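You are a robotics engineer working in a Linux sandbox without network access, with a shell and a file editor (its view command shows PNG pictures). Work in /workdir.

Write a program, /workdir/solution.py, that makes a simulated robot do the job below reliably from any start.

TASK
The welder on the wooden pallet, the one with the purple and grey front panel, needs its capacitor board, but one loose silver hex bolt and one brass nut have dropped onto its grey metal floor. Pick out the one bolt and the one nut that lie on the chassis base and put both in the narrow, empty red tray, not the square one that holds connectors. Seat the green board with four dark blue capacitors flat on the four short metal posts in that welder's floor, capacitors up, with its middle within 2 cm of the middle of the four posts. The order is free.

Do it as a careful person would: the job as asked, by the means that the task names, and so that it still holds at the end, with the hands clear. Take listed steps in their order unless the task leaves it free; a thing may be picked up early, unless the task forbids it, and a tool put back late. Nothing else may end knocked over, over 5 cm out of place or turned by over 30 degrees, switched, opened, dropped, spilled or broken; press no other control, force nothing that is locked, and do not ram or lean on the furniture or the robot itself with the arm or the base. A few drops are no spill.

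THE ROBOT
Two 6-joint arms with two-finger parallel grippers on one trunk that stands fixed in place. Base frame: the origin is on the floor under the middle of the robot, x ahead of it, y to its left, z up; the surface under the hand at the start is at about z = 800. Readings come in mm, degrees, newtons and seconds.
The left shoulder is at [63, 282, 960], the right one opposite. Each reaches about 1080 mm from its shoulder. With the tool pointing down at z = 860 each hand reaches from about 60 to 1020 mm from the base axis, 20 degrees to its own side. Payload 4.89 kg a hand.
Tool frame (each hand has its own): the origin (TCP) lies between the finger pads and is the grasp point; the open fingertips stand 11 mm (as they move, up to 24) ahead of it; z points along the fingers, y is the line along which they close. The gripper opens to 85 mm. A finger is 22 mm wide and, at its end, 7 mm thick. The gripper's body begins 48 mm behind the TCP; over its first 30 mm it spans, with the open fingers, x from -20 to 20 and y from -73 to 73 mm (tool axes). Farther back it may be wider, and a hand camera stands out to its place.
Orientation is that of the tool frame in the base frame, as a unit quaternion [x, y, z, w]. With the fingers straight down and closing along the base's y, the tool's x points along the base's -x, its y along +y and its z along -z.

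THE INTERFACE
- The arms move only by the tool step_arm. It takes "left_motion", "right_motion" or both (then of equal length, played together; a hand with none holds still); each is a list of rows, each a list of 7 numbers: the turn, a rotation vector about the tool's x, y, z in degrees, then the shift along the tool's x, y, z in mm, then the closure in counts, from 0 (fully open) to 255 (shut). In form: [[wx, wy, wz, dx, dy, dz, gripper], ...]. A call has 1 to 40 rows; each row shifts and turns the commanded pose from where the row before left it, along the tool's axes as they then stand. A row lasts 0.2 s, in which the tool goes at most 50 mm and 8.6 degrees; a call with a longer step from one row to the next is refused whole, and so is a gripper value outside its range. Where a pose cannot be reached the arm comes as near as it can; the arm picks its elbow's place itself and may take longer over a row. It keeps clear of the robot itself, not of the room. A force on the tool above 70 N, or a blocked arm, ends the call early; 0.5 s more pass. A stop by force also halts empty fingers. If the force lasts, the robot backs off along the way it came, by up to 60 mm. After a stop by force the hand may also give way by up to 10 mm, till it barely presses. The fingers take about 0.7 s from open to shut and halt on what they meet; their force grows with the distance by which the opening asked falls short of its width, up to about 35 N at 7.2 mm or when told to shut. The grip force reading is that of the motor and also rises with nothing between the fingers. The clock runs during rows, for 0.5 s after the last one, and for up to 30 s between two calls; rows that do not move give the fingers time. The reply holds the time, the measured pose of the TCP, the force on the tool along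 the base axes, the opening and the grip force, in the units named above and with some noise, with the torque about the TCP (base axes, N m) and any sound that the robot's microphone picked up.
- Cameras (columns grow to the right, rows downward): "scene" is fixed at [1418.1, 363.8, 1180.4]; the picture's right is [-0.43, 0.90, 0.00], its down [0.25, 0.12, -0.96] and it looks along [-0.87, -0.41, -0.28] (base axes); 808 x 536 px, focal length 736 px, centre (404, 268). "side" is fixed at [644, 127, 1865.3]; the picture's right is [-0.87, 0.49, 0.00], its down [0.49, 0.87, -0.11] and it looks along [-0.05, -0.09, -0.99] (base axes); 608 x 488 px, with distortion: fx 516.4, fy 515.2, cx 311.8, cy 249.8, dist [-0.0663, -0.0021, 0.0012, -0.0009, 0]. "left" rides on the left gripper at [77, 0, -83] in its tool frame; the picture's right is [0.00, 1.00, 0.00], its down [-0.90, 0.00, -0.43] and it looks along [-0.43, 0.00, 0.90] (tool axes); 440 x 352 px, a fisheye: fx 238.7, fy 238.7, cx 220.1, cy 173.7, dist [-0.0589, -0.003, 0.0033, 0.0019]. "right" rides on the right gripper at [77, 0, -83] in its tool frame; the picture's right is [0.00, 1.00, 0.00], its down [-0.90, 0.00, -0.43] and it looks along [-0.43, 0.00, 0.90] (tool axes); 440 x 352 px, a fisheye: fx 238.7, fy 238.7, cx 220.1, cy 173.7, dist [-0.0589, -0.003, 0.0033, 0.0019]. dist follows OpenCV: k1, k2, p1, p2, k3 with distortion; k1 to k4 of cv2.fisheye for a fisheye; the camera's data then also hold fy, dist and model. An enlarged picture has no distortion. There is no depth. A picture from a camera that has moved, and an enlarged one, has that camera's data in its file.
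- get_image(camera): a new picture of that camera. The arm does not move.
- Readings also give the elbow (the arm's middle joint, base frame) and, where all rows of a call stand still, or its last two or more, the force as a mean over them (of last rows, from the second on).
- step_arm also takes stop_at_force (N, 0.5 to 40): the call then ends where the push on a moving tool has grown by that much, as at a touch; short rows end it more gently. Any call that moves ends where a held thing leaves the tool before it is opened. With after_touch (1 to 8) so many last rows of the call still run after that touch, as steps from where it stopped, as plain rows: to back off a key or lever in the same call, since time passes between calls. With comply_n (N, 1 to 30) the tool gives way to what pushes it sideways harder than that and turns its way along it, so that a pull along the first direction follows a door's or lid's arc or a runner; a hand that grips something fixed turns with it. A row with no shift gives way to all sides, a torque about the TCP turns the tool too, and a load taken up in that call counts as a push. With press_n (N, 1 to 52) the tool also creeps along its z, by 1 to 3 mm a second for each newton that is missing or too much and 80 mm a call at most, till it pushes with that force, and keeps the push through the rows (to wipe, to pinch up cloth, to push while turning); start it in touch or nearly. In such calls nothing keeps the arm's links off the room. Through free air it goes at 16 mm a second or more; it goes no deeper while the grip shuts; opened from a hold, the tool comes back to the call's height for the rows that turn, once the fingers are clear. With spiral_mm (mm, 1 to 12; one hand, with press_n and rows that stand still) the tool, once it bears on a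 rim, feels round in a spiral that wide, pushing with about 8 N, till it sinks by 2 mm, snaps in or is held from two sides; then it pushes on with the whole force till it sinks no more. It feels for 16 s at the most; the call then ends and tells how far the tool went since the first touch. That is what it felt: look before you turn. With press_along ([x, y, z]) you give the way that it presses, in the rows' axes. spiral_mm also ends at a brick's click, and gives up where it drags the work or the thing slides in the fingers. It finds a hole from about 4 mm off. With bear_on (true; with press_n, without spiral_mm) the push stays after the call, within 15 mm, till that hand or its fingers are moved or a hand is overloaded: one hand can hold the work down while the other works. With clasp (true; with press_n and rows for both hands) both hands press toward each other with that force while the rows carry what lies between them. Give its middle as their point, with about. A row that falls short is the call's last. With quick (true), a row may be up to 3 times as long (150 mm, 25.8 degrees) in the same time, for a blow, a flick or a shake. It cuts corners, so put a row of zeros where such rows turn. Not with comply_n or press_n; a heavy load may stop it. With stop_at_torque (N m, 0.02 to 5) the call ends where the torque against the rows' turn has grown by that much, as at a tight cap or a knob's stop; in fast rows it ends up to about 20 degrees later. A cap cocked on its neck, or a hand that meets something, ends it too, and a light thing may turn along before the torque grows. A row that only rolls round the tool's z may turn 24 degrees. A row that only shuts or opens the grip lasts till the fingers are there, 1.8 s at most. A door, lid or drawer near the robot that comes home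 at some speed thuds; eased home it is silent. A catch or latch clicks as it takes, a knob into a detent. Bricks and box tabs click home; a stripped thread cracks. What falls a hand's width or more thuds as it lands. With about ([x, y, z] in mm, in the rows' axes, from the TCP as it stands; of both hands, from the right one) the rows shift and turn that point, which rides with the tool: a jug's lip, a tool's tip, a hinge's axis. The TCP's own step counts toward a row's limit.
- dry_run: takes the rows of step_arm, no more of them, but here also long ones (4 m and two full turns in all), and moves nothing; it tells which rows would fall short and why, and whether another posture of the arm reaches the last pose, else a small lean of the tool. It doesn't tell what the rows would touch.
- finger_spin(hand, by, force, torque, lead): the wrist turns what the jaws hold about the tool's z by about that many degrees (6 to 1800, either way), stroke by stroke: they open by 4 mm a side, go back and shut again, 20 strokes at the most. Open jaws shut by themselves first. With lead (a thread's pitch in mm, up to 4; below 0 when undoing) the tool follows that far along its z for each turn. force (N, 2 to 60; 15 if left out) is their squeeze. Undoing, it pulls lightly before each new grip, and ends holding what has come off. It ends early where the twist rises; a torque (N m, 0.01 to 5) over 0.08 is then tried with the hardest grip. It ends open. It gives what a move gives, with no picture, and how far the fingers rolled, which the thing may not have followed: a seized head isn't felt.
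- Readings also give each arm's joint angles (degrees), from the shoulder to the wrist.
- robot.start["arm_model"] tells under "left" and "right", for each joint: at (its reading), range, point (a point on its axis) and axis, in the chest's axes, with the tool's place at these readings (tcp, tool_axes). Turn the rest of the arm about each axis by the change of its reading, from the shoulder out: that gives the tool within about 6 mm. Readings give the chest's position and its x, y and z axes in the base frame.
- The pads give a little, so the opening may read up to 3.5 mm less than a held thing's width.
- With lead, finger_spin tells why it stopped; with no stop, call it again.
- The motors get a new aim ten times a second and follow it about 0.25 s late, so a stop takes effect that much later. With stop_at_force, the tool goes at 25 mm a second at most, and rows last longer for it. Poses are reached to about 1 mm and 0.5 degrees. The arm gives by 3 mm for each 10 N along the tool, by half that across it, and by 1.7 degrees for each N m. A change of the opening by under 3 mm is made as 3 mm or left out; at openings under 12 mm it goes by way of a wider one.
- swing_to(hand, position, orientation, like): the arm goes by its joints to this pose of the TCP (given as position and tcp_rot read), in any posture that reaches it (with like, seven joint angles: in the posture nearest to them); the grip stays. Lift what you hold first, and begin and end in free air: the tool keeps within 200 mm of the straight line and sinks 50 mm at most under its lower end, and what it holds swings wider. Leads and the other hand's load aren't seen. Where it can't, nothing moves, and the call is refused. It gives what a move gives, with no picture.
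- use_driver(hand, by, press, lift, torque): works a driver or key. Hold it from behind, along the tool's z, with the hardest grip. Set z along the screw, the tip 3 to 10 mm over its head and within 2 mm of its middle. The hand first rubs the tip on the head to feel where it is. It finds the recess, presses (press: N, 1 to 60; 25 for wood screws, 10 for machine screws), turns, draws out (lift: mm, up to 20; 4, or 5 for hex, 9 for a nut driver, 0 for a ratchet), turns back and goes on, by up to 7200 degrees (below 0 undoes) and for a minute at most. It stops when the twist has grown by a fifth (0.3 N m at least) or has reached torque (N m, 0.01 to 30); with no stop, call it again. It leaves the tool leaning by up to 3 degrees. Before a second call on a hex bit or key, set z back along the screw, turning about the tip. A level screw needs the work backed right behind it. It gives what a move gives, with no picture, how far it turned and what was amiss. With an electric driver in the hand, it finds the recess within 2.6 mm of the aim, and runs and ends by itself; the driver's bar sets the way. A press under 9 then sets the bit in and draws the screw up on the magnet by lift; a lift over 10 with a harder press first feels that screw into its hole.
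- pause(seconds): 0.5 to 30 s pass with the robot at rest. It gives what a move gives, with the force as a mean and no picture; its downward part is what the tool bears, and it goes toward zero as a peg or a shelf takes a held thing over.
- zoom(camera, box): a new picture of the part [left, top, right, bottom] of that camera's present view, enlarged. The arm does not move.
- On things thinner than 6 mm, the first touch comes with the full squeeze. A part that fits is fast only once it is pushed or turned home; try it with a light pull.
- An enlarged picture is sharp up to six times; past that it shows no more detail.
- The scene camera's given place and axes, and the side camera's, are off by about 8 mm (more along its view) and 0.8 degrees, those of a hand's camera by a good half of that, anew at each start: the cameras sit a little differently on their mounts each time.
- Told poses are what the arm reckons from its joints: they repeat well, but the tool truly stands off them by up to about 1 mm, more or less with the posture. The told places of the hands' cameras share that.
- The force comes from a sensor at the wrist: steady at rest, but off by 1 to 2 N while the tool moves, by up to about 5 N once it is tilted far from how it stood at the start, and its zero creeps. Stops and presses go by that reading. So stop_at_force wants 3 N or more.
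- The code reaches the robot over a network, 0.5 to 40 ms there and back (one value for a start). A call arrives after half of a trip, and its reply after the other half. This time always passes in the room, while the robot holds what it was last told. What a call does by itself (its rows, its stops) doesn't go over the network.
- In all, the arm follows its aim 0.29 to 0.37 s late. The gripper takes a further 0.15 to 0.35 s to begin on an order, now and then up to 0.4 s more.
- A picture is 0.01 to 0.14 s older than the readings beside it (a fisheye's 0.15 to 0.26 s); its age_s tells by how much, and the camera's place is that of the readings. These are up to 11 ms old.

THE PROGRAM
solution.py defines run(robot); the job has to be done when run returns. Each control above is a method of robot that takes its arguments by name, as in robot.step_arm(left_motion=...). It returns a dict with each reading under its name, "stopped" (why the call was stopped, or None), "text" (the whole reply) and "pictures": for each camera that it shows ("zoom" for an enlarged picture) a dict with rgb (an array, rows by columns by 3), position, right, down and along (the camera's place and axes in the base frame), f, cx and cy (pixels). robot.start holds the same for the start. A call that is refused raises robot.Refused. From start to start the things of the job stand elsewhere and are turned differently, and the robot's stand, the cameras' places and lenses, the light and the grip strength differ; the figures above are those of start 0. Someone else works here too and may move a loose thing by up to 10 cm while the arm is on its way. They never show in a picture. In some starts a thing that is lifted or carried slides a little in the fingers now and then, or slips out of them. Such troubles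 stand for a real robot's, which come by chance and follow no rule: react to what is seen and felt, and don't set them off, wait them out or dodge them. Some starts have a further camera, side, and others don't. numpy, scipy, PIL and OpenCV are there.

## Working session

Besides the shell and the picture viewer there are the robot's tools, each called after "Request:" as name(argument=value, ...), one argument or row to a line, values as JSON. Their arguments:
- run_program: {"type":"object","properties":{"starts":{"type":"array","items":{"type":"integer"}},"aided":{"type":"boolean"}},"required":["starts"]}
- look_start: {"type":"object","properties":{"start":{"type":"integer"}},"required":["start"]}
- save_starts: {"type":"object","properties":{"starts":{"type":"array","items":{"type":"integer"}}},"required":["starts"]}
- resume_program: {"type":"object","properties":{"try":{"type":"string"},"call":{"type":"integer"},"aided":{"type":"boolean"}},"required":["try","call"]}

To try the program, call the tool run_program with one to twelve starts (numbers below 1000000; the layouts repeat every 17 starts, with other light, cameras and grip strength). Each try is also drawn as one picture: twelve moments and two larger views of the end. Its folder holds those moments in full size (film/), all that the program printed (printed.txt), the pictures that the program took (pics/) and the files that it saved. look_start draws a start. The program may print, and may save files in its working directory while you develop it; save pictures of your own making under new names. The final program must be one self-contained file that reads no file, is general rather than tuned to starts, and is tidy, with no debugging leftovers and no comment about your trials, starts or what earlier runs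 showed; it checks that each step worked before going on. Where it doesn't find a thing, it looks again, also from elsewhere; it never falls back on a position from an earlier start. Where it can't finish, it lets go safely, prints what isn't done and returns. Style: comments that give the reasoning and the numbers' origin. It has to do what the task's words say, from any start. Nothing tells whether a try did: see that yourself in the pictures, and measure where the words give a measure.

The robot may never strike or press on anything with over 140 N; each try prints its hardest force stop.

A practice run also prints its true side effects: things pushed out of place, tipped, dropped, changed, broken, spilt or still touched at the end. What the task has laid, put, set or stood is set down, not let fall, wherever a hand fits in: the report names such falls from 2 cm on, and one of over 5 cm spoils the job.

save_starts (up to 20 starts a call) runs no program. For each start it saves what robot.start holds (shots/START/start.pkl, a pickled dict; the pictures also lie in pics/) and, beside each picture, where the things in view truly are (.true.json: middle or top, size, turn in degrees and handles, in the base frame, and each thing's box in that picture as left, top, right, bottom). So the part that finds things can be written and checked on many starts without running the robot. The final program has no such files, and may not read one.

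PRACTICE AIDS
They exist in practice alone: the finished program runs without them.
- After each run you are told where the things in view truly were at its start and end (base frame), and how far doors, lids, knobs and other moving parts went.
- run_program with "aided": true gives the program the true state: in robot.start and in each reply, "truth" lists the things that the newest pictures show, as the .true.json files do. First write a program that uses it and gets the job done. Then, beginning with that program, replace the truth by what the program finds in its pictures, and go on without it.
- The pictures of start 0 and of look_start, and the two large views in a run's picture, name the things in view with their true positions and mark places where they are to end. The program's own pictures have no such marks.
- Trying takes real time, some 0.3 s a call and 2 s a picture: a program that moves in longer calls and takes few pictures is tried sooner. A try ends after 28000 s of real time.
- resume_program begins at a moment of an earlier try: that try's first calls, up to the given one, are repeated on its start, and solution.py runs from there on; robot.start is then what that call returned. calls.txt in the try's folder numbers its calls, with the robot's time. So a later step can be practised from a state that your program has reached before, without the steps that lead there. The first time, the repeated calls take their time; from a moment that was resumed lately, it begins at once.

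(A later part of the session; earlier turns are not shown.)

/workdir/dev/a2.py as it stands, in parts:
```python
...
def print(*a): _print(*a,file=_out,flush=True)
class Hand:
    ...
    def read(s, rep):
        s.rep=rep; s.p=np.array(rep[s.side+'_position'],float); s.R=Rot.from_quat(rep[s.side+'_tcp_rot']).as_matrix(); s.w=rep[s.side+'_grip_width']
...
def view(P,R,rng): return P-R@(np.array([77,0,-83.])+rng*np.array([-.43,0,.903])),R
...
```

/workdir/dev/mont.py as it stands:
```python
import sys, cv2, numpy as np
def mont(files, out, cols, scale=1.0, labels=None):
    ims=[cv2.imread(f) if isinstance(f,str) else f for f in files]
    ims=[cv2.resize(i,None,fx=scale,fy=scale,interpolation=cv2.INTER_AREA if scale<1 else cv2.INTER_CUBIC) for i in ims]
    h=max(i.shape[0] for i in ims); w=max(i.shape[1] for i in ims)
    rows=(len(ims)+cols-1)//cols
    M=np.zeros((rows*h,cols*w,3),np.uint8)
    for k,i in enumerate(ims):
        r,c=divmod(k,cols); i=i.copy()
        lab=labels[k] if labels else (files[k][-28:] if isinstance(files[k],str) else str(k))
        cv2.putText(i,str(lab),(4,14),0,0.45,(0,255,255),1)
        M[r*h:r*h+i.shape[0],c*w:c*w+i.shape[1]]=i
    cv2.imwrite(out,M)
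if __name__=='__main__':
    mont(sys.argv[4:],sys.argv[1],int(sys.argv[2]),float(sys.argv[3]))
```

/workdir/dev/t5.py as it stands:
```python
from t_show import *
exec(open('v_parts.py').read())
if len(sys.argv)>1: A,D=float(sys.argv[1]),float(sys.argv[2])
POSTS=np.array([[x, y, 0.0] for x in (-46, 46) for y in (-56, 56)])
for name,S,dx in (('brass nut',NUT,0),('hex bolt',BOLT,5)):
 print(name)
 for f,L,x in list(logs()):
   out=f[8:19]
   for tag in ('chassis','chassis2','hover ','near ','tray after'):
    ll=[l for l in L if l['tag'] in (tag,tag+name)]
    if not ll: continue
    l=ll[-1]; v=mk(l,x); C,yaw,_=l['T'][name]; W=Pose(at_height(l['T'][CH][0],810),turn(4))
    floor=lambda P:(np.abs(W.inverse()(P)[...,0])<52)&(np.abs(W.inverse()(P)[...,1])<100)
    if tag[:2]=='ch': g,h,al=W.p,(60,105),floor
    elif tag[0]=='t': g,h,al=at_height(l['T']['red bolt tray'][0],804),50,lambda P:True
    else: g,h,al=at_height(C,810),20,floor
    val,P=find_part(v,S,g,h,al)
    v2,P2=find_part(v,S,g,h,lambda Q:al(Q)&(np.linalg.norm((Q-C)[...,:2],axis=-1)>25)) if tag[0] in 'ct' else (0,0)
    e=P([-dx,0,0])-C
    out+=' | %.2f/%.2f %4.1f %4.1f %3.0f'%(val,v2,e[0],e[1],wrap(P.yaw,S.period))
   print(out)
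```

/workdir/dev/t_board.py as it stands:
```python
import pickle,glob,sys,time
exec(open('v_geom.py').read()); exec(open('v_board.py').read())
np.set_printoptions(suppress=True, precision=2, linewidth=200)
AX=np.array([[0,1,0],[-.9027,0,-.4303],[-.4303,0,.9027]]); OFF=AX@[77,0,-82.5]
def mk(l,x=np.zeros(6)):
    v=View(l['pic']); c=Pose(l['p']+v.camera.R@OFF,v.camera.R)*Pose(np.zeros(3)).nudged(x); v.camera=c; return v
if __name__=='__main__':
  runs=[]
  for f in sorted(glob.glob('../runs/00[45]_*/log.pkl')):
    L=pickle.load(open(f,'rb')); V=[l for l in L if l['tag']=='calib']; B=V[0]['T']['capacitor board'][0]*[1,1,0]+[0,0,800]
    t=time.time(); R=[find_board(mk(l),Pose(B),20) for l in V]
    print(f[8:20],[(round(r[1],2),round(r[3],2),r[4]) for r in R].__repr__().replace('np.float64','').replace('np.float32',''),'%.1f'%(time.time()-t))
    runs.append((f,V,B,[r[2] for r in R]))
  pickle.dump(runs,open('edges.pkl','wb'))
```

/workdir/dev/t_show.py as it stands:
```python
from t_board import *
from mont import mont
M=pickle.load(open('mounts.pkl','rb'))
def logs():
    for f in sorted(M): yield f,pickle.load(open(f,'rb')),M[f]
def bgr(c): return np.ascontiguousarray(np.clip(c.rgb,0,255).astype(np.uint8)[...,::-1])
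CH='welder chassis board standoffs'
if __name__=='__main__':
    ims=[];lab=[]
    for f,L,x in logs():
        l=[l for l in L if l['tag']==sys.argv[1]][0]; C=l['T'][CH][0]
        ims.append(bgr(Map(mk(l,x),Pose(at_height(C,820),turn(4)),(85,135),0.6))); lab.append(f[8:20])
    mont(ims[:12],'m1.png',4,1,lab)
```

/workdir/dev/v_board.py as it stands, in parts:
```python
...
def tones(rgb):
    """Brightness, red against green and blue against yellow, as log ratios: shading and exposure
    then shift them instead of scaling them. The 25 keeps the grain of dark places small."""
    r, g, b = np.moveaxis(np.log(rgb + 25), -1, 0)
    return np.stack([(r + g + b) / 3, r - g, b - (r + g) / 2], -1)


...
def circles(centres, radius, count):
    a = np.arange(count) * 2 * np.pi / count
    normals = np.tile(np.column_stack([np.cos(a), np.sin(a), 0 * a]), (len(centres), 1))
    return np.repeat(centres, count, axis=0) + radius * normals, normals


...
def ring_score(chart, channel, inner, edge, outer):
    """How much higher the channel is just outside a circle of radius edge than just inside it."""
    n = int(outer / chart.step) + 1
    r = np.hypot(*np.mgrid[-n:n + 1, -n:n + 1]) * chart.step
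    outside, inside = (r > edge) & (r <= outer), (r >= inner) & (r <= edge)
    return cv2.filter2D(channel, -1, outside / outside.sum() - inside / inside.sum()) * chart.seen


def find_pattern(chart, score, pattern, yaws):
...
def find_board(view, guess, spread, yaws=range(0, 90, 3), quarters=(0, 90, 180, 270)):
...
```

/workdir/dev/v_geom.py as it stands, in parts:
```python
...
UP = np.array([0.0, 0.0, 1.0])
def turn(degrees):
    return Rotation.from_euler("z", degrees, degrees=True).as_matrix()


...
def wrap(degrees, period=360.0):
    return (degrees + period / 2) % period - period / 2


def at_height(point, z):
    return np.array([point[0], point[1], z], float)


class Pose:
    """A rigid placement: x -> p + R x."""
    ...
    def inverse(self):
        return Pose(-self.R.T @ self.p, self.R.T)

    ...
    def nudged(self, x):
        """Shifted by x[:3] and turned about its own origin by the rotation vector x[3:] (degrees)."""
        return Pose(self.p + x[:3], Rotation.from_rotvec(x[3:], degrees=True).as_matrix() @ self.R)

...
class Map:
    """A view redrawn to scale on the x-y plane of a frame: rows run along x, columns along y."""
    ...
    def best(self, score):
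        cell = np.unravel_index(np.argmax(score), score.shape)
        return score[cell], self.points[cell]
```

View /workdir/dev/m1.png

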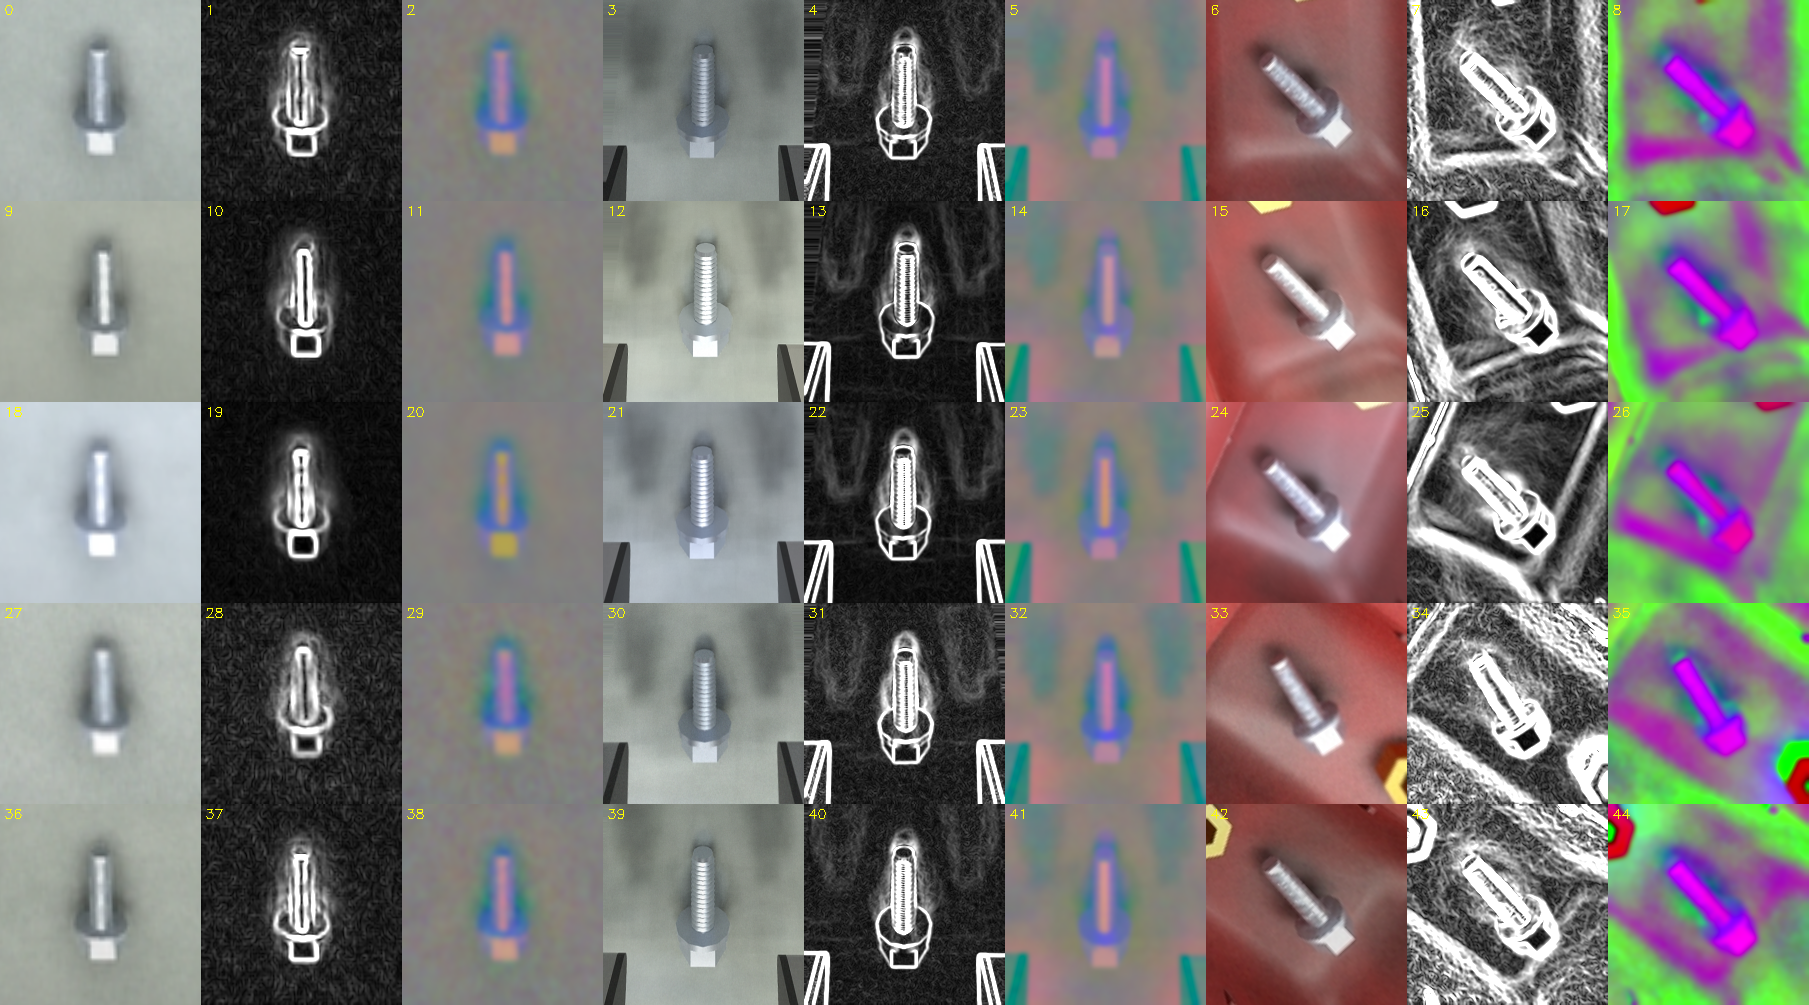

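```bash
cd /workdir/dev; cat > v_parts.py <<'E'

def prism(radius, sides, start, end):
    """The corners of a prism round the z axis."""
    return circles(np.array([[0, 0, start], [0, 0, end]]), radius, sides)[0]


def rod(radius, start, end, rise=0.0):
    """A piece of the lying bolt, whose axis climbs by 11 degrees from the tip to the flange."""
    return prism(radius, 12, start, end) @ Rotation.from_euler("y", 79, degrees=True).as_matrix().T + rise * UP


def brass(rgb):
    r, g, b = np.moveaxis(np.log(rgb + 25), -1, 0)
    return np.clip(np.minimum(r, g) - b - 0.1, 0, 0.25)


def shine(rgb):
    return np.log(rgb[..., 2] + 25)


Part = namedtuple("Part", "name channel solids period height")
NUT = Part("nut", brass, [(prism(7.5, 6, -3.25, 3.25), 1)], 60, 3.25)
BOLT = Part("bolt", shine, [(rod(4, -15.5, 0, -1), -0.5), (rod(6.5, -0.6, 0.6), -0.3),
                            (rod(1.7, -15, -1, 1.2), 1), (rod(3.2, 1.8, 5.2, 2), 1.2)], 360, 6.4)


def sketch(part, pose, eye, step):
    """How the part would look from the eye, cast on the level of its origin, and the cells that it covers."""
    n = int(24 / step)
    shade, covered = np.zeros((2, 2 * n + 1, 2 * n + 1), np.float32)
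    for solid, value in part.solids:
        p = pose(solid)
        p = eye + (p - eye) * ((pose.p[2] - eye[2]) / (p[:, 2:] - eye[2])) - pose.p
        hull = cv2.convexHull(np.int32(16 * (p[:, 1::-1] / step + n)))
        cv2.fillConvexPoly(shade, hull, value, shift=4)
        cv2.fillConvexPoly(covered, hull, 1, shift=4)
    return cv2.GaussianBlur(shade, (0, 0), 0.5 / step), covered > 0


def match(chart, part, yaws, allowed):
    image = cv2.GaussianBlur(part.channel(chart.rgb), (0, 0), 0.4 / chart.step)
    found = []
    for yaw in yaws:
        shade, covered = sketch(part, Pose(chart.frame.p, turn(yaw)), chart.view.camera.p, chart.step)
        window = np.float32(cv2.distanceTransform(np.uint8(~covered), cv2.DIST_L2, 3) * chart.step < 3.5)
        window /= window.sum()
        shade = shade - np.sum(shade * window)
        shade /= np.sqrt(np.sum(shade ** 2 * window))
        variance = cv2.filter2D(image ** 2, -1, window) - cv2.filter2D(image, -1, window) ** 2
        score = cv2.filter2D(image, -1, shade * window) / np.sqrt(np.abs(variance) + 0.05 ** 2)
        value, point = chart.best(score * allowed * chart.seen)
        found.append((value, Pose(point, turn(yaw))))
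    return max(found, key=lambda f: f[0])


def find_part(view, part, ground, half, allowed=lambda points: True):
    chart = Map(view, Pose(ground + part.height * UP), np.add(half, 25), 0.5)
    within = (np.abs(chart.x) < np.broadcast_to(half, 2)[0]) & (np.abs(chart.y) < np.broadcast_to(half, 2)[1])
    _, pose = match(chart, part, range(0, part.period, 10), within & allowed(chart.points))
    chart = Map(view, Pose(pose.p), 28, 0.25)
    return match(chart, part, pose.yaw + np.arange(-10, 11, 2.5), np.hypot(chart.x, chart.y) < 4)
E
sed -i '1i from collections import namedtuple' v_geom.py
sed -i 's/^if len(sys.argv)>1.*//' t5.py
export OMP_NUM_THREADS=1; time timeout 500 python3 t5.py
```

```text
brass nut
004_start4/ | 0.91/0.00  0.0 -0.2  -2 | 0.91/0.01  0.2 -0.5  -2 | 0.91/0.00  0.0 -0.5  -2 | 0.91/0.00  0.0 -0.5   0 | 0.91/0.00  0.5 -0.5 -10
005_start0/ | 0.90/-0.00 -0.8 -0.2  -2 | 0.91/0.00 -0.2  0.0  -2 | 0.90/0.00 -0.5 -0.5   0 | 0.90/0.00 -0.5 -0.5   0 | 0.84/0.00 -0.5 -1.2 -15
005_start1/ | 0.91/0.00 -1.0  0.8   0 | 0.91/0.00 -1.2  0.8   0 | 0.91/0.00 -1.0  0.8   0 | 0.90/0.00 -0.8  0.2   0 | 0.90/0.02 -0.2 -0.5 -18
005_start10 | 0.91/0.00 -0.2 -0.2   0 | 0.91/0.00 -0.5  0.0   0 | 0.90/0.00 -0.5 -0.2   0 | 0.90/0.00 -0.5  0.0   0 | 0.56/0.03 -1.0 -1.2 -18
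005_start11 | 0.87/0.00 -0.5  0.0  -8 | 0.88/0.00 -0.2 -0.2  -2 | 0.89/0.00 -0.8 -0.2   0 | 0.89/0.00 -0.5 -0.5   0 | 0.56/0.00  0.0 -1.0 -15
005_start12 | 0.89/0.00 -1.0  1.2  -2 | 0.90/0.00  0.2  0.5  -2 | 0.90/0.00 -0.2  0.5   2 | 0.90/0.00 -0.5  0.0   0 | 0.91/0.00 -0.8 -0.5 -28
005_start2/ | 0.90/0.00  0.0  0.2  -2 | 0.90/0.00  0.5  0.0   0 | 0.90/0.00 -0.5 -0.2  -2 | 0.90/0.00  0.0 -0.5   0
005_start3/ | 0.91/0.00 -1.0 -0.2  -2 | 0.91/0.00 -0.2 -0.5   0 | 0.91/0.00 -0.5 -0.5   0 | 0.91/0.00 -0.2 -0.8   0 | 0.91/0.00 -1.0 -1.0  28
005_start5/ | 0.91/0.00 -0.2  0.0  -2 | 0.92/0.00 -0.2  0.0   0 | 0.91/0.00 -0.2 -0.2   0 | 0.91/0.00  0.0 -0.2   2 | 0.90/0.06  0.5  0.5 -15
005_start6/ | 0.90/0.00 -0.2 -0.2  -2 | 0.91/0.00  0.0 -0.5  -2 | 0.90/0.00  0.0 -0.8  -2 | 0.90/0.00  0.2 -0.5  -2 | 0.91/0.00 -0.2 -1.2 -12
005_start7/ | 0.89/0.00 -1.8  0.8  -2 | 0.89/0.00 -1.8  0.8  -5 | 0.89/0.00 -1.5  0.2   2 | 0.89/0.00 -1.2  0.2   0 | 0.91/0.00 -1.5 -0.2  -7
005_start8/ | 0.90/0.00 -1.8  0.2  -2 | 0.90/0.00 -1.2  0.0  -2 | 0.90/0.00 -1.5 -0.5   2 | 0.90/0.00 -1.8 -0.5  -2 | 0.77/0.00 -0.8 -1.8 -15
005_start9/ | 0.90/0.00 -0.5  0.0   0 | 0.90/0.00 -0.5  0.0  -2 | 0.91/0.00 -0.8  0.0   2 | 0.90/0.00 -1.0 -0.5   0 | 0.90/0.00 -0.5 -0.2  -5
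hex bolt
004_start4/ | 0.71/0.36  0.2  0.2   0 | 0.72/0.37  0.5 -0.2   0 | 0.72/0.00  0.0  0.0   0 | 0.73/0.00  0.8  0.0   0 | 0.81/0.54  0.6 -0.7  48
005_start0/ | 0.75/0.46 -0.5 -0.2   0 | 0.74/0.44  0.0  0.0   0 | 0.74/0.00 -0.8 -0.2   0 | 0.76/0.00  0.2  0.0   0 | 0.81/0.55 -0.5 -0.5  45
005_start1/ | 0.81/0.45 -0.5  1.0   0 | 0.79/0.38 -0.8  0.8   0 | 0.80/0.00 -1.0  0.5   0 | 0.79/0.00 -0.8  0.8   0 | 0.82/0.56 -1.3 -0.3  45
005_start10 | 0.76/0.39  0.5 -0.5   0 | 0.77/0.45  0.2 -0.2   0 | 0.78/0.00 -0.5 -0.2   0 | 0.77/0.00  0.2 -0.2   0 | 0.80/0.55  0.0 -0.8  50
005_start11 | 0.72/0.39 -0.5  0.0   0 | 0.71/0.45  0.0 -0.2   0 | 0.74/0.00 -0.5  0.0   0 | 0.76/0.00  0.0 -0.2   0 | 0.79/0.57 -1.0 -1.0  45
005_start12 | 0.76/0.36 -1.2  0.8   0 | 0.73/0.47  0.0  0.5   0 | 0.72/0.00 -0.5  0.5   0 | 0.71/0.00  1.0  0.5   0 | 0.83/0.57 -0.2 -0.7  32
005_start2/ | 0.76/0.33  0.0  0.0   0 | 0.78/0.37  0.5  0.0   0
005_start3/ | 0.69/0.37 -0.5 -0.2   0 | 0.71/0.38  0.2 -0.2   0 | 0.75/0.00 -0.2 -0.2   0 | 0.76/0.00  0.0 -0.2   0 | 0.79/0.54 -0.7 -0.2  32
005_start5/ | 0.77/0.39  0.0  0.2   0 | 0.75/0.38  0.2  0.0   0 | 0.76/0.00 -0.2  0.0   0 | 0.76/0.00  0.5 -0.2   0 | 0.82/0.67 -0.2 -0.1  42
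005_start6/ | 0.75/0.38  0.0  0.0   0 | 0.75/0.39  0.0 -0.5   0 | 0.69/0.00  0.0 -0.2   0 | 0.76/0.00  0.5  0.0   0 | 0.78/0.69 -0.7 -2.1  42
005_start7/ | 0.77/0.41 -1.5  0.5   0 | 0.77/0.43 -1.2  0.2   0 | 0.78/0.00 -1.5  0.5   0 | 0.79/0.00 -1.0  0.2   0 | 0.83/0.59 -1.4 -0.8  55
005_start8/ | 0.77/0.38 -2.0  0.0   0 | 0.75/0.36 -1.5 -0.2   0 | 0.77/0.00 -1.5 -0.5   0 | 0.78/0.00 -0.8 -0.5   0 | 0.82/0.54 -0.8 -1.3  45
005_start9/ | 0.76/0.39 -0.8  0.0   0 | 0.73/0.37 -0.5  0.0   0 | 0.74/0.00 -0.2  0.0   0 | 0.76/0.00 -0.2  0.2   0 | 0.80/0.59 -0.7 -0.6  68
real	1m25.917s
user	1m25.233s
sys	0m0.716s
```

```bash
cd /workdir/dev; cat > v_tray.py <<'E'

MAT = 800.0
TRAY_SIZE, TRAY_RIM, TRAY_FLOOR = np.array([105.0, 68.0]), 822.0, 804.0


def find_tray(view, guess, half):
    chart = Map(view, Pose(at_height(guess, TRAY_RIM)), half, 1.0)
    red = np.uint8((tones(cv2.GaussianBlur(chart.rgb, (0, 0), 1))[..., 1] > 0.2) & chart.seen)
    found = []
    for blob in cv2.findContours(red, cv2.RETR_EXTERNAL, cv2.CHAIN_APPROX_SIMPLE)[0]:
        filled = cv2.fillPoly(np.zeros_like(red), [blob], 1)
        filled = cv2.morphologyEx(filled, cv2.MORPH_OPEN, cv2.getStructuringElement(cv2.MORPH_ELLIPSE, (9, 9))) if cv2.contourArea(blob) > 1500 else 0 * red
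        if filled.any():
            middle, size, angle = cv2.minAreaRect(np.float32(chart.points[filled > 0][:, :2]))
            yaw = wrap(angle + 90 * (size[1] > size[0]), 180)
            found.append((np.abs(np.sort(size)[::-1] - TRAY_SIZE).max(), Pose(at_height(middle, TRAY_FLOOR), turn(yaw)), np.sort(size)))
    return min(found, key=lambda f: f[0], default=(np.inf, None, None))
E
cat > t7.py <<'E'
from t_show import *
exec(open('v_tray.py').read())
for f,L,x in list(logs()):
   out=f[8:19]
   for l in L:
    if l['tag'] not in ('survey','tray held zoom','tray near','tray after'): continue
    v=mk(l,x*(l['tag']!='survey')); C,yaw,_=l['T']['red bolt tray']
    val,P,s=find_tray(v,*(([450,100],(300,500)) if l['tag']=='survey' else (C,150)))
    out+=' |%3.0f %3.0f %3.0f%3.0f%3.0f'%(*s,*(P.p-C)[:2],wrap(P.yaw-yaw,180)) if P else ' | none'
   print(out)
print()
for f,L,x in list(logs()):
    l=L[0]; v=mk(l); C=l['T']['capacitor board'][0]; t=time.time()
    ch=Map(v,Pose([450,50,850.5]),(300,500),1.4); sc=ring_score(ch, tones(ch.rgb)[..., 2], 6, LID_RADIUS, 15)
    val,P=find_pattern(ch,sc,CAPS-CLUSTER,range(0,90,6))
    v2,_=find_pattern(ch,sc*(np.linalg.norm(ch.points-P.p,axis=-1)>50),CAPS-CLUSTER,range(0,90,6))
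    R=find_board(v,Pose(at_height(P.p-CLUSTER,800)),10)
    print(l['tag'],'%.2f %.2f'%(val,v2),P.p-C-CLUSTER*[1,1,0],R[0].p-C,R[4],'%.1f'%(time.time()-t))
E
export OMP_NUM_THREADS=1; time timeout 500 python3 t7.py | sed 's/np.float64//g'
```

```text
004_start4/ | 92 127  -1 -4-90 | 87 121  -1 -1-89 | 85 120  -0 -1-89 | 86 121  -1 -1 90 | 87 121  -0 -1-89 | 85 120  -0 -1-90 | 87 121  -1 -1 89
005_start0/ | 70 117 110-633 87 | 85 121   0 -1 89 | 84 120   0 -1 90 | 85 121  -1 -1-90 | 85 122  -0 -1-90 | 84 119   0 -1 90 | 85 121  -1 -1 90
005_start1/ | 89 126  -2 -4 90 | 85 122  -1 -0-90 | 83 121  -1 -0 90 | 84 122  -1 -1 89 | 85 122  -1 -0-90 | 83 120  -0  0-90 | 84 122  -1 -1 89
005_start10 | 88 125  -1  3 89 | 84 116  -3 -3 90 | 83 121  -0 -1 89 | 83 122  -1 -2 89 | 84 118  -2 -2 90 | 83 119  -0 -0 90 | 84 122  -1 -1 90
005_start11 | 87 121  -0 -7 89 | 86 120  -0 -2 89 | 84 119  -0 -2 90 | 86 119  -1 -2-90 | 86 120  -0 -2 89 | 84 119   0 -2 90 | 86 119  -0 -2 90
005_start12 | 28  77  12513-59 | 85 121  -1 -2 90 |118 139  15-18 -9 |121 149  25-20 -0 | 85 122  -0 -1-89 | 83 121  -0 -0-90 | 84 122  -1 -1 90
005_start2/ | 96 129   3  6 89
005_start3/ | 90 127   0 -4 90 | 85 122  -1 -1 90 | 84 121  -0 -1-90 | 85 122  -1 -1 90 | 85 122  -1 -0 90 | 84 120   0 -1-90 | 85 122  -1 -1 90
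005_start5/ | 88 127   6 -1 89 | 85 117  -2 -3 89 | 84 122  -0 -1 89 | 84 123  -0 -1 89 | 85 119  -1 -3 89 | 84 120   0 -0 89 | 84 123  -0 -1-90
005_start6/ | 68 120  87-740 35 | 85 125  -0 -1-90 | 84 120  -0 -2 90 | 84 123  -0 -2-90 | 85 125   0 -1-90 | 84 121   1 -1 89 | 84 123  -0 -2-90
005_start7/ | 92 127  -4  5 90 | 84 121  -1 -2 90 | 82 118  -1 -1 90 | 84 121  -2 -2 90 | 84 120  -1 -1-90 | 82 119  -1 -1 90 | 84 121  -2 -1 90
005_start8/ | 88 125  -3 -3-90 | 84 118  -2 -4 90 | 83 119  -1 -2-90 | 83 122  -1 -2-89 | 84 119  -2 -3 90 | 83 118  -0 -2 90 | 83 121  -1 -2-89
005_start9/ | 75 117 206-694 55 | 84 120  -2 -2-90 | 84 119  -0 -1 90 | 84 121  -1 -1 90 | 85 121  -2 -2-90 | 83 120  -1 -1 90 | 84 121  -2 -1 89

survey 0.16 0.04 [-0.03 -2.02 25.5 ] [-6.91  1.17 -8.33] [(0.45), (0.22), (0.16), (0.14)] 0.3
survey 0.16 0.04 [ 0.97 -5.43 25.5 ] [  1.06  -3.84 -22.61] [(0.47), (0.14), (0.2), (0.15)] 0.3
survey 0.21 0.05 [-3.83 -4.62 25.5 ] [ -2.11  -0.99 -12.86] [(0.52), (0.17), (0.24), (0.27)] 0.3
survey 0.17 0.05 [-2.42  3.18 25.5 ] [ -2.09   4.69 -14.52] [(0.45), (0.25), (0.28), (0.29)] 0.3
survey 0.14 0.05 [ 0.17 -2.82 25.5 ] [ -0.21  -2.38 -20.45] [(0.48), (0.29), (0.17), (0.16)] 0.3
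survey 0.16 0.09 [-2.63  2.38 25.5 ] [-5.    8.06 -9.21] [(0.38), (0.13), (0.12), (0.17)] 0.3
survey 0.18 0.03 [ 1.58 -0.43 25.5 ] [-0.7  -0.6  -7.74] [(0.48), (0.15), (0.29), (0.24)] 0.3
survey 0.19 0.04 [-2.03 -3.63 25.5 ] [ -2.78  -3.02 -11.46] [(0.57), (0.22), (0.27), (0.24)] 0.3
survey 0.18 0.04 [ 6.37  2.98 25.5 ] [  6.37   4.3  -21.76] [(0.44), (0.21), (0.19), (0.16)] 0.3
survey 0.17 0.04 [-1.23 -3.82 25.5 ] [ -3.55  -2.15 -16.66] [(0.51), (0.26), (0.24), (0.18)] 0.3
survey 0.18 0.10 [-3.42  1.18 25.5 ] [-0.86  9.88 -5.22] [(0.54), (0.2), (0.13), (0.18)] 0.3
survey 0.18 0.10 [-2.82 -0.02 25.5 ] [ -5.49   1.38 -14.74] [(0.36), (0.19), (0.14), (0.14)] 0.3
survey 0.17 0.05 [ 8.97  1.38 25.5 ] [  8.87   1.7  -20.43] [(0.49), (0.25), (0.19), (0.15)] 0.3
real	0m6.372s
user	0m6.059s
sys	0m0.348s
```

```bash
cd /workdir/dev; cat > t8.py <<'E'
from t_show import *
def held(view,guess,axis):
    fits=[]
    for pitch in (0,-7,7,-14,14,-21,21):
        g=(guess*Pose(CLUSTER-[0,0,8])).nudged(np.r_[0,0,0,axis*pitch])*Pose(-CLUSTER+[0,0,8])
        chart = Map(view, g * Pose(CLUSTER), 60, 0.7)
        value, top = find_pattern(chart, ring_score(chart, tones(chart.rgb)[..., 2], 8.5, LID_RADIUS, 14.5), CAPS - CLUSTER, (-4,0,4))
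        fits.append(fit(view, top*Pose(-CLUSTER), board_contour, (5, 3,1.5,1)))
    return max(fits,key=lambda f:f[1]),[float(round(f[1],2)) for f in fits]
for f,L,x in list(logs()):
   print(f[8:19])
   G=None
   for l in L:
    if not l['tag'].startswith('board'): continue
    v=mk(l,x); C,yaw,tilt=l['T']['capacitor board']; hand=Pose(l['p'],l['R'])
    if l['tag'] in ('board hover','board near','board after'):
        r=find_board(v,Pose(C-[0,0,25]),20); s=r[4]; B=r[0]
    elif l['tag'] in ('board grip','board held','board over'):
        if l['tag']=='board grip': G=hand.inverse()*B
        r,s=held(v,hand*G,l['R'][:,1])
    else: continue
    print('   %-12s %.2f'%(l['tag'],r[1]),r[0]([0,0,25])-C,'yaw %.1f tilt %.1f/%s'%(wrap(r[0].yaw-yaw-90),r[0].tilt,tilt),np.array(s))
E
export OMP_NUM_THREADS=1; time timeout 500 python3 t8.py | sed 's/np.float64//g' | head -70
```

```text
004_start4/
   board hover  0.97 [-0.03 -0.57  0.54] yaw 0.1 tilt 0.1/0 [0.97 0.34 0.46 0.41]
   board near   0.77 [ 9.11 -7.76  0.72] yaw -1.6 tilt 0.2/0 [0.77 0.26 0.31 0.26]
   board hover  0.96 [0.45 0.14 0.69] yaw -0.4 tilt 0.1/0 [0.96 0.29 0.39 0.38]
   board near   0.96 [0.59 0.13 0.64] yaw -0.5 tilt 0.0/0 [0.96 0.39 0.45 0.34]
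   board grip   0.95 [ 0.25 -0.15 -0.3 ] yaw -0.5 tilt 0.1/0 [0.95 0.34 0.41 0.42 0.41 0.22 0.45]
   board held   0.91 [-0.22  0.35  0.97] yaw -0.2 tilt 0.5/1 [0.91 0.36 0.41 0.35 0.38 0.17 0.42]
   board held   0.95 [0.17 0.06 0.27] yaw -0.4 tilt 0.7/1 [0.95 0.95 0.38 0.32 0.46 0.22 0.48]
   board over   0.94 [ 0.14 -0.   -0.89] yaw -0.2 tilt 0.5/0 [0.94 0.94 0.41 0.28 0.42 0.31 0.47]
   board over   0.86 [ 0.13  0.23 -0.68] yaw -0.2 tilt 0.5/0 [0.86 0.86 0.42 0.29 0.36 0.26 0.5 ]
   board after  0.97 [-0.13 -0.05  0.5 ] yaw -0.3 tilt 0.3/0 [0.97 0.38 0.42 0.47]
005_start0/
   board hover  0.98 [ 0.2  -0.41  0.04] yaw -0.0 tilt 0.1/0 [0.98 0.39 0.41 0.38]
   board near   0.99 [ 0.44 -0.27  0.21] yaw -0.0 tilt 0.2/0 [0.99 0.36 0.42 0.38]
   board grip   0.97 [-0.23 -0.42 -1.32] yaw -0.1 tilt 0.1/0 [0.97 0.97 0.37 0.39 0.35 0.31 0.38]
   board held   0.96 [ 0.35 -0.37 -0.86] yaw 0.3 tilt 0.0/0 [0.95 0.96 0.39 0.42 0.35 0.29 0.41]
   board over   0.91 [ 0.63 -1.07 -0.87] yaw -0.2 tilt 0.6/1 [0.91 0.9  0.91 0.4  0.47 0.27 0.39]
   board after  0.91 [0.84 0.21 0.08] yaw -0.2 tilt 0.2/0 [0.91 0.36 0.52 0.41]
005_start1/
   board hover  0.97 [-0.33 -0.02  0.15] yaw -0.0 tilt 0.2/0 [0.97 0.33 0.38 0.38]
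   board near   0.93 [-0.23  0.16  0.11] yaw -0.1 tilt 0.2/0 [0.93 0.4  0.39 0.35]
   board grip   0.97 [-0.56 -0.2  -1.12] yaw 0.2 tilt 0.1/0 [0.97 0.97 0.32 0.28 0.3  0.2  0.29]
   board held   0.94 [-0.55  0.26 -0.3 ] yaw 0.2 tilt 0.4/1 [0.94 0.94 0.4  0.31 0.28 0.31 0.35]
   board over   0.89 [-0.1  -0.19 -0.59] yaw 0.1 tilt 0.3/0 [0.87 0.89 0.44 0.26 0.43 0.26 0.47]
   board after  0.94 [ 0.27 -0.03 -0.13] yaw 0.1 tilt 0.1/0 [0.94 0.36 0.45 0.35]
005_start10
   board hover  0.96 [ 0.25  0.2  -0.38] yaw -0.5 tilt 0.2/0 [0.96 0.29 0.38 0.39]
   board near   0.99 [ 0.45  0.38 -0.48] yaw -0.5 tilt 0.3/0 [0.99 0.4  0.44 0.42]
   board grip   0.97 [ 0.08  0.51 -1.59] yaw -0.6 tilt 0.1/0 [0.97 0.97 0.39 0.43 0.33 0.32 0.44]
   board held   0.96 [ 0.27  0.17 -1.12] yaw -0.1 tilt 0.4/0 [0.96 0.96 0.37 0.24 0.4  0.35 0.38]
   board over   0.92 [ 0.05  0.02 -1.1 ] yaw -0.8 tilt 0.4/0 [0.92 0.91 0.92 0.37 0.42 0.32 0.44]
   board after  0.97 [-0.09 -0.31 -1.1 ] yaw -0.2 tilt 0.2/0 [0.97 0.37 0.34 0.38]
005_start11
   board hover  0.93 [ 0.29 -0.26  0.25] yaw 0.3 tilt 0.1/0 [0.93 0.27 0.31 0.23]
   board near   0.98 [ 0.51 -0.21  0.1 ] yaw 0.3 tilt 0.2/0 [0.98 0.34 0.35 0.25]
   board grip   0.96 [ 0.73 -0.53 -1.21] yaw 0.4 tilt 0.2/0 [0.96 0.95 0.95 0.38 0.26 0.27 0.33]
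   board held   0.93 [ 0.21 -0.32 -0.32] yaw 0.5 tilt 10.2/10 [0.39 0.93 0.19 0.93 0.29 0.38 0.33]
   board over   0.92 [ 0.32 -0.72 -0.81] yaw 0.2 tilt 9.6/10 [0.49 0.92 0.43 0.92 0.24 0.37 0.33]
   board after  0.96 [ 0.35 -0.   -0.38] yaw 0.5 tilt 0.2/0 [0.96 0.32 0.38 0.38]
005_start12
   board hover  1.00 [0.15 0.07 0.59] yaw 0.5 tilt 0.1/0 [1.   0.32 0.44 0.41]
   board near   0.94 [ 0.53 -0.23  0.78] yaw 0.5 tilt 0.2/0 [0.94 0.37 0.47 0.36]
   board grip   0.92 [ 0.45 -0.36  0.3 ] yaw 0.6 tilt 0.3/0 [0.92 0.46 0.92 0.27 0.4  0.31 0.37]
   board held   0.96 [ 0.54 -0.3  -0.47] yaw 0.5 tilt 0.6/1 [0.96 0.44 0.95 0.38 0.39 0.33 0.39]
   board over   0.87 [ 0.92 -0.61 -1.3 ] yaw 0.0 tilt 0.1/1 [0.87 0.36 0.87 0.31 0.44 0.25 0.55]
   board after  0.97 [-0.29  0.07 -0.25] yaw 0.3 tilt 0.3/0 [0.97 0.37 0.41 0.41]
005_start2/
005_start3/
   board hover  0.96 [-0.04 -0.36  0.41] yaw 0.1 tilt 0.1/0 [0.96 0.31 0.36 0.31]
   board near   0.99 [-0.02 -0.41  0.39] yaw 0.0 tilt 0.2/0 [0.99 0.36 0.36 0.27]
   board grip   0.96 [ 0.26 -0.95 -0.82] yaw 0.0 tilt 0.3/0 [0.96 0.96 0.48 0.23 0.38 0.24 0.35]
   board held   0.95 [ 0.45 -0.35 -0.66] yaw -0.4 tilt 0.7/1 [0.95 0.95 0.43 0.27 0.36 0.25 0.33]
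   board over   0.90 [-0.07 -1.11 -0.02] yaw 0.2 tilt 2.1/2 [0.9  0.9  0.45 0.4  0.48 0.32 0.36]
   board after  0.91 [ 0.16 -0.42  0.08] yaw -0.1 tilt 0.0/0 [0.91 0.35 0.42 0.41]
005_start5/
   board hover  0.96 [-0.27 -0.03  0.83] yaw -0.1 tilt 0.1/0 [0.96 0.34 0.42 0.41]
   board near   0.97 [-0.27  0.09  0.95] yaw -0.1 tilt 0.1/0 [0.97 0.37 0.4  0.36]
   board grip   0.97 [-0.5  -0.25 -0.27] yaw -0.1 tilt 0.1/0 [0.97 0.37 0.39 0.37 0.48 0.32 0.51]
   board held   0.97 [-0.52 -0.68  0.32] yaw -0.1 tilt 0.5/0 [0.97 0.97 0.35 0.41 0.47 0.31 0.52]
   board over   0.88 [-0.62 -0.41 -0.22] yaw 0.1 tilt 0.8/1 [0.88 0.88 0.45 0.38 0.41 0.14 0.5 ]
   board after  0.98 [-0.01 -0.1   0.77] yaw -0.1 tilt 0.6/0 [0.98 0.43 0.4  0.44]
005_start6/
   board hover  0.98 [-0.14 -0.55  0.52] yaw -0.0 tilt 0.1/0 [0.98 0.26 0.36 0.3 ]
   board near   0.85 [-11.31  12.17   0.68] yaw -0.6 tilt 0.2/0 [0.44 0.32 0.23 0.85]
   board hover  0.99 [-0.31 -0.23  0.73] yaw -0.4 tilt 0.1/0 [0.99 0.3  0.36 0.33]
   board near   1.00 [-0.01  0.04  0.73] yaw -0.3 tilt 0.2/0 [1.   0.34 0.39 0.28]
   board grip   0.94 [-0.09 -0.54 -0.47] yaw -0.3 tilt 0.3/0 [0.94 0.42 0.39 0.32 0.29 0.22 0.35]
   board held   0.96 [ 0.08 -0.48 -0.41] yaw -0.2 tilt 0.1/0 [0.96 0.4  0.41 0.4  0.33 0.25 0.35]
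   board over   0.85 [ 0.08 -0.95 -0.17] yaw -0.3 tilt 0.3/0 [0.85 0.85 0.85 0.27 0.47 0.29 0.51]
   board after  0.93 [ 0.37 -0.97  0.01] yaw -0.2 tilt 0.2/0 [0.93 0.35 0.42 0.37]
real	0m24.719s
user	0m24.568s
sys	0m0.120s
```

```bash
cd /workdir/dev; cat > t9.py <<'E'
from t_show import *
f,L,x=list(logs())[2]
V=[mk(l,x) for l in L if l['tag']=='calib']; B=find_board(V[1],Pose(L[1]['T']['capacitor board'][0]-[0,0,25]),20)[0]
ims=[];lab=[]
for z in (10,14,18,22,26,30):
    ms=[Map(v,B*Pose([5,-25,z]),(50,42),0.2) for v in V]
    g=[m.rgb.mean(-1) for m in ms]; ims.append(np.uint8(np.clip(np.stack([g[1],g[2],g[2]],-1),0,255))); lab.append(z)
ims+= [bgr(Map(v,B*Pose([5,-25,20]),(50,42),0.2)) for v in V[1:]]; lab+=['a','b']
mont(ims,'m1.png',4,1,lab)
def tool(yaw=0,lean=0): return turn(yaw)@Rotation.from_euler('y',-lean,degrees=True).as_matrix()@np.diag([-1.0,1,-1])
def span(p,R):
    W=p-242*R[:,2]-np.array([60,-420,960]); az=np.arctan2(W[1],W[0])-np.arcsin(133.5/np.hypot(*W[:2]))
    n=np.array([-np.sin(az),np.cos(az),0]); a=np.cross(R[:,2],n); a/=np.linalg.norm(a)
    v=W-100*a; return np.linalg.norm(v-n*(v@n))
for z in (820,865,920,1000,1100):
    print(z,[(l,max(r for r in range(500,1300,2) if span(np.array([60+r,-420,z]),tool(-7,l))<802)) for l in range(0,41,5)])
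E
python3 t9.py; grep -n "board\|jaws\|seat" ../runs/005_start11/trace.txt | tail -12 | cut -c1-220; tail -12 ../runs/005_start11/trace.txt | cut -c1-200
```

```text
820 [(0, 904), (5, 926), (10, 946), (15, 966), (20, 986), (25, 1002), (30, 1018), (35, 1030), (40, 1042)]
865 [(0, 898), (5, 920), (10, 942), (15, 962), (20, 980), (25, 998), (30, 1014), (35, 1030), (40, 1042)]
920 [(0, 886), (5, 908), (10, 930), (15, 952), (20, 972), (25, 992), (30, 1008), (35, 1024), (40, 1038)]
1000 [(0, 860), (5, 884), (10, 908), (15, 930), (20, 952), (25, 974), (30, 992), (35, 1010), (40, 1026)]
1100 [(0, 816), (5, 840), (10, 866), (15, 892), (20, 916), (25, 938), (30, 960), (35, 980), (40, 998)]
28:jaws 22.8 -> 23.1 0.1 [0.2, -0.2, -0.2] [485.4 199.9 833.4] 51.3
40:jaws 0 -> 12.8 30.5 [0.0, 0.0, 0.1] [902.7 -96.4 836.9] 68.5
52:jaws 22.4 -> 21.9 0.1 [0.2, -0.2, 0.1] [515.  186.2 831. ] 84.2
56:board lean 10
60:jaws 0 -> 63.6 29.3 [-1.1, -0.9, 2.1] [502.6  19.  850.9] 96.5
62:   TRUTH capacitor board [491.  -2. 826.] -> [494.  -2. 861.] -90.0 10
63:go carry board right [920.6 -94.2 891.2] err [ 0.2 -1.3 -0.1] 0.42 None F [-0.3, -0.5, -2.6] M [0.07, -0.03, 0.0] w 62.4 27.3 t 104.7 []
64:   TRUTH capacitor board [494.  -2. 861.] -> [ 915. -117.  861.] -86.0 10
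66:go seat right [920.6 -94.2 861.2] err [-0.2 -0.2 18.2] 0.44 stopped in row 4 (right hand): the force on the tool changed by as much as was asked; the commanded pose now lies on the row's line, as far along as the tool
68:   TRUTH capacitor board [ 915. -117.  861.] -> [ 914. -116.  852.] -86.0 7
69:jaws 80 -> 79.6 0.2 [0.3, -0.3, 0.5] [920.9 -94.5 880.4] 109.8
72:   TRUTH capacitor board [ 914. -116.  852.] -> [ 916. -113.  845.] -85.0 0
   TRUTH capacitor board [491.  -2. 826.] -> [494.  -2. 861.] -90.0 10
go carry board right [920.6 -94.2 891.2] err [ 0.2 -1.3 -0.1] 0.42 None F [-0.3, -0.5, -2.6] M [0.07, -0.03, 0.0] w 62.4 27.3 t 104.7 []
   TRUTH capacitor board [494.  -2. 861.] -> [ 915. -117.  861.] -86.0 10
go  right [920.6 -94.2 879.2] err [-0.2 -0.2  1.7] 0.18 None F [0.1, 0.6, 1.2] M [-0.2, 0.11, 0.0] w 62.4 26.5 t 105.8 []
go seat right [920.6 -94.2 861.2] err [-0.2 -0.2 18.2] 0.44 stopped in row 4 (right hand): the force on the tool changed by as much as was asked; the commanded pose now lies on the row's line, as far 
go  right [920.4 -94.4 879.4] err [ 0.5 -0.1  0.9] 0.47 None F [0.6, -0.9, -0.7] M [0.03, 0.09, 0.05] w 62.4 25.9 t 108.5 []
   TRUTH capacitor board [ 915. -117.  861.] -> [ 914. -116.  852.] -86.0 7
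jaws 80 -> 79.6 0.2 [0.3, -0.3, 0.5] [920.9 -94.5 880.4] 109.8
go  right [920.9 -94.5 915.4] err [-0.4  0.1 -0.2] 0.44 None F [0.7, -0.5, -0.1] M [0.06, 0.1, -0.01] w 79.6 0.1 t 111.2 []
go  right [880.5 -94.4 965.2] err [0.5 0.2 0.2] 0.31 None F [0.9, -0.9, -0.3] M [0.12, 0.11, 0.01] w 85.2 0.0 t 112.7 []
   TRUTH capacitor board [ 914. -116.  852.] -> [ 916. -113.  845.] -85.0 0
go  right [ 731.   -94.2 1045.4] err [-0.5  0.5  0.2] 0.34 None F [-0.1, 0.0, 0.2] M [0.0, -0.01, -0.01] w 85.2 0.0 t 114.9 []
```

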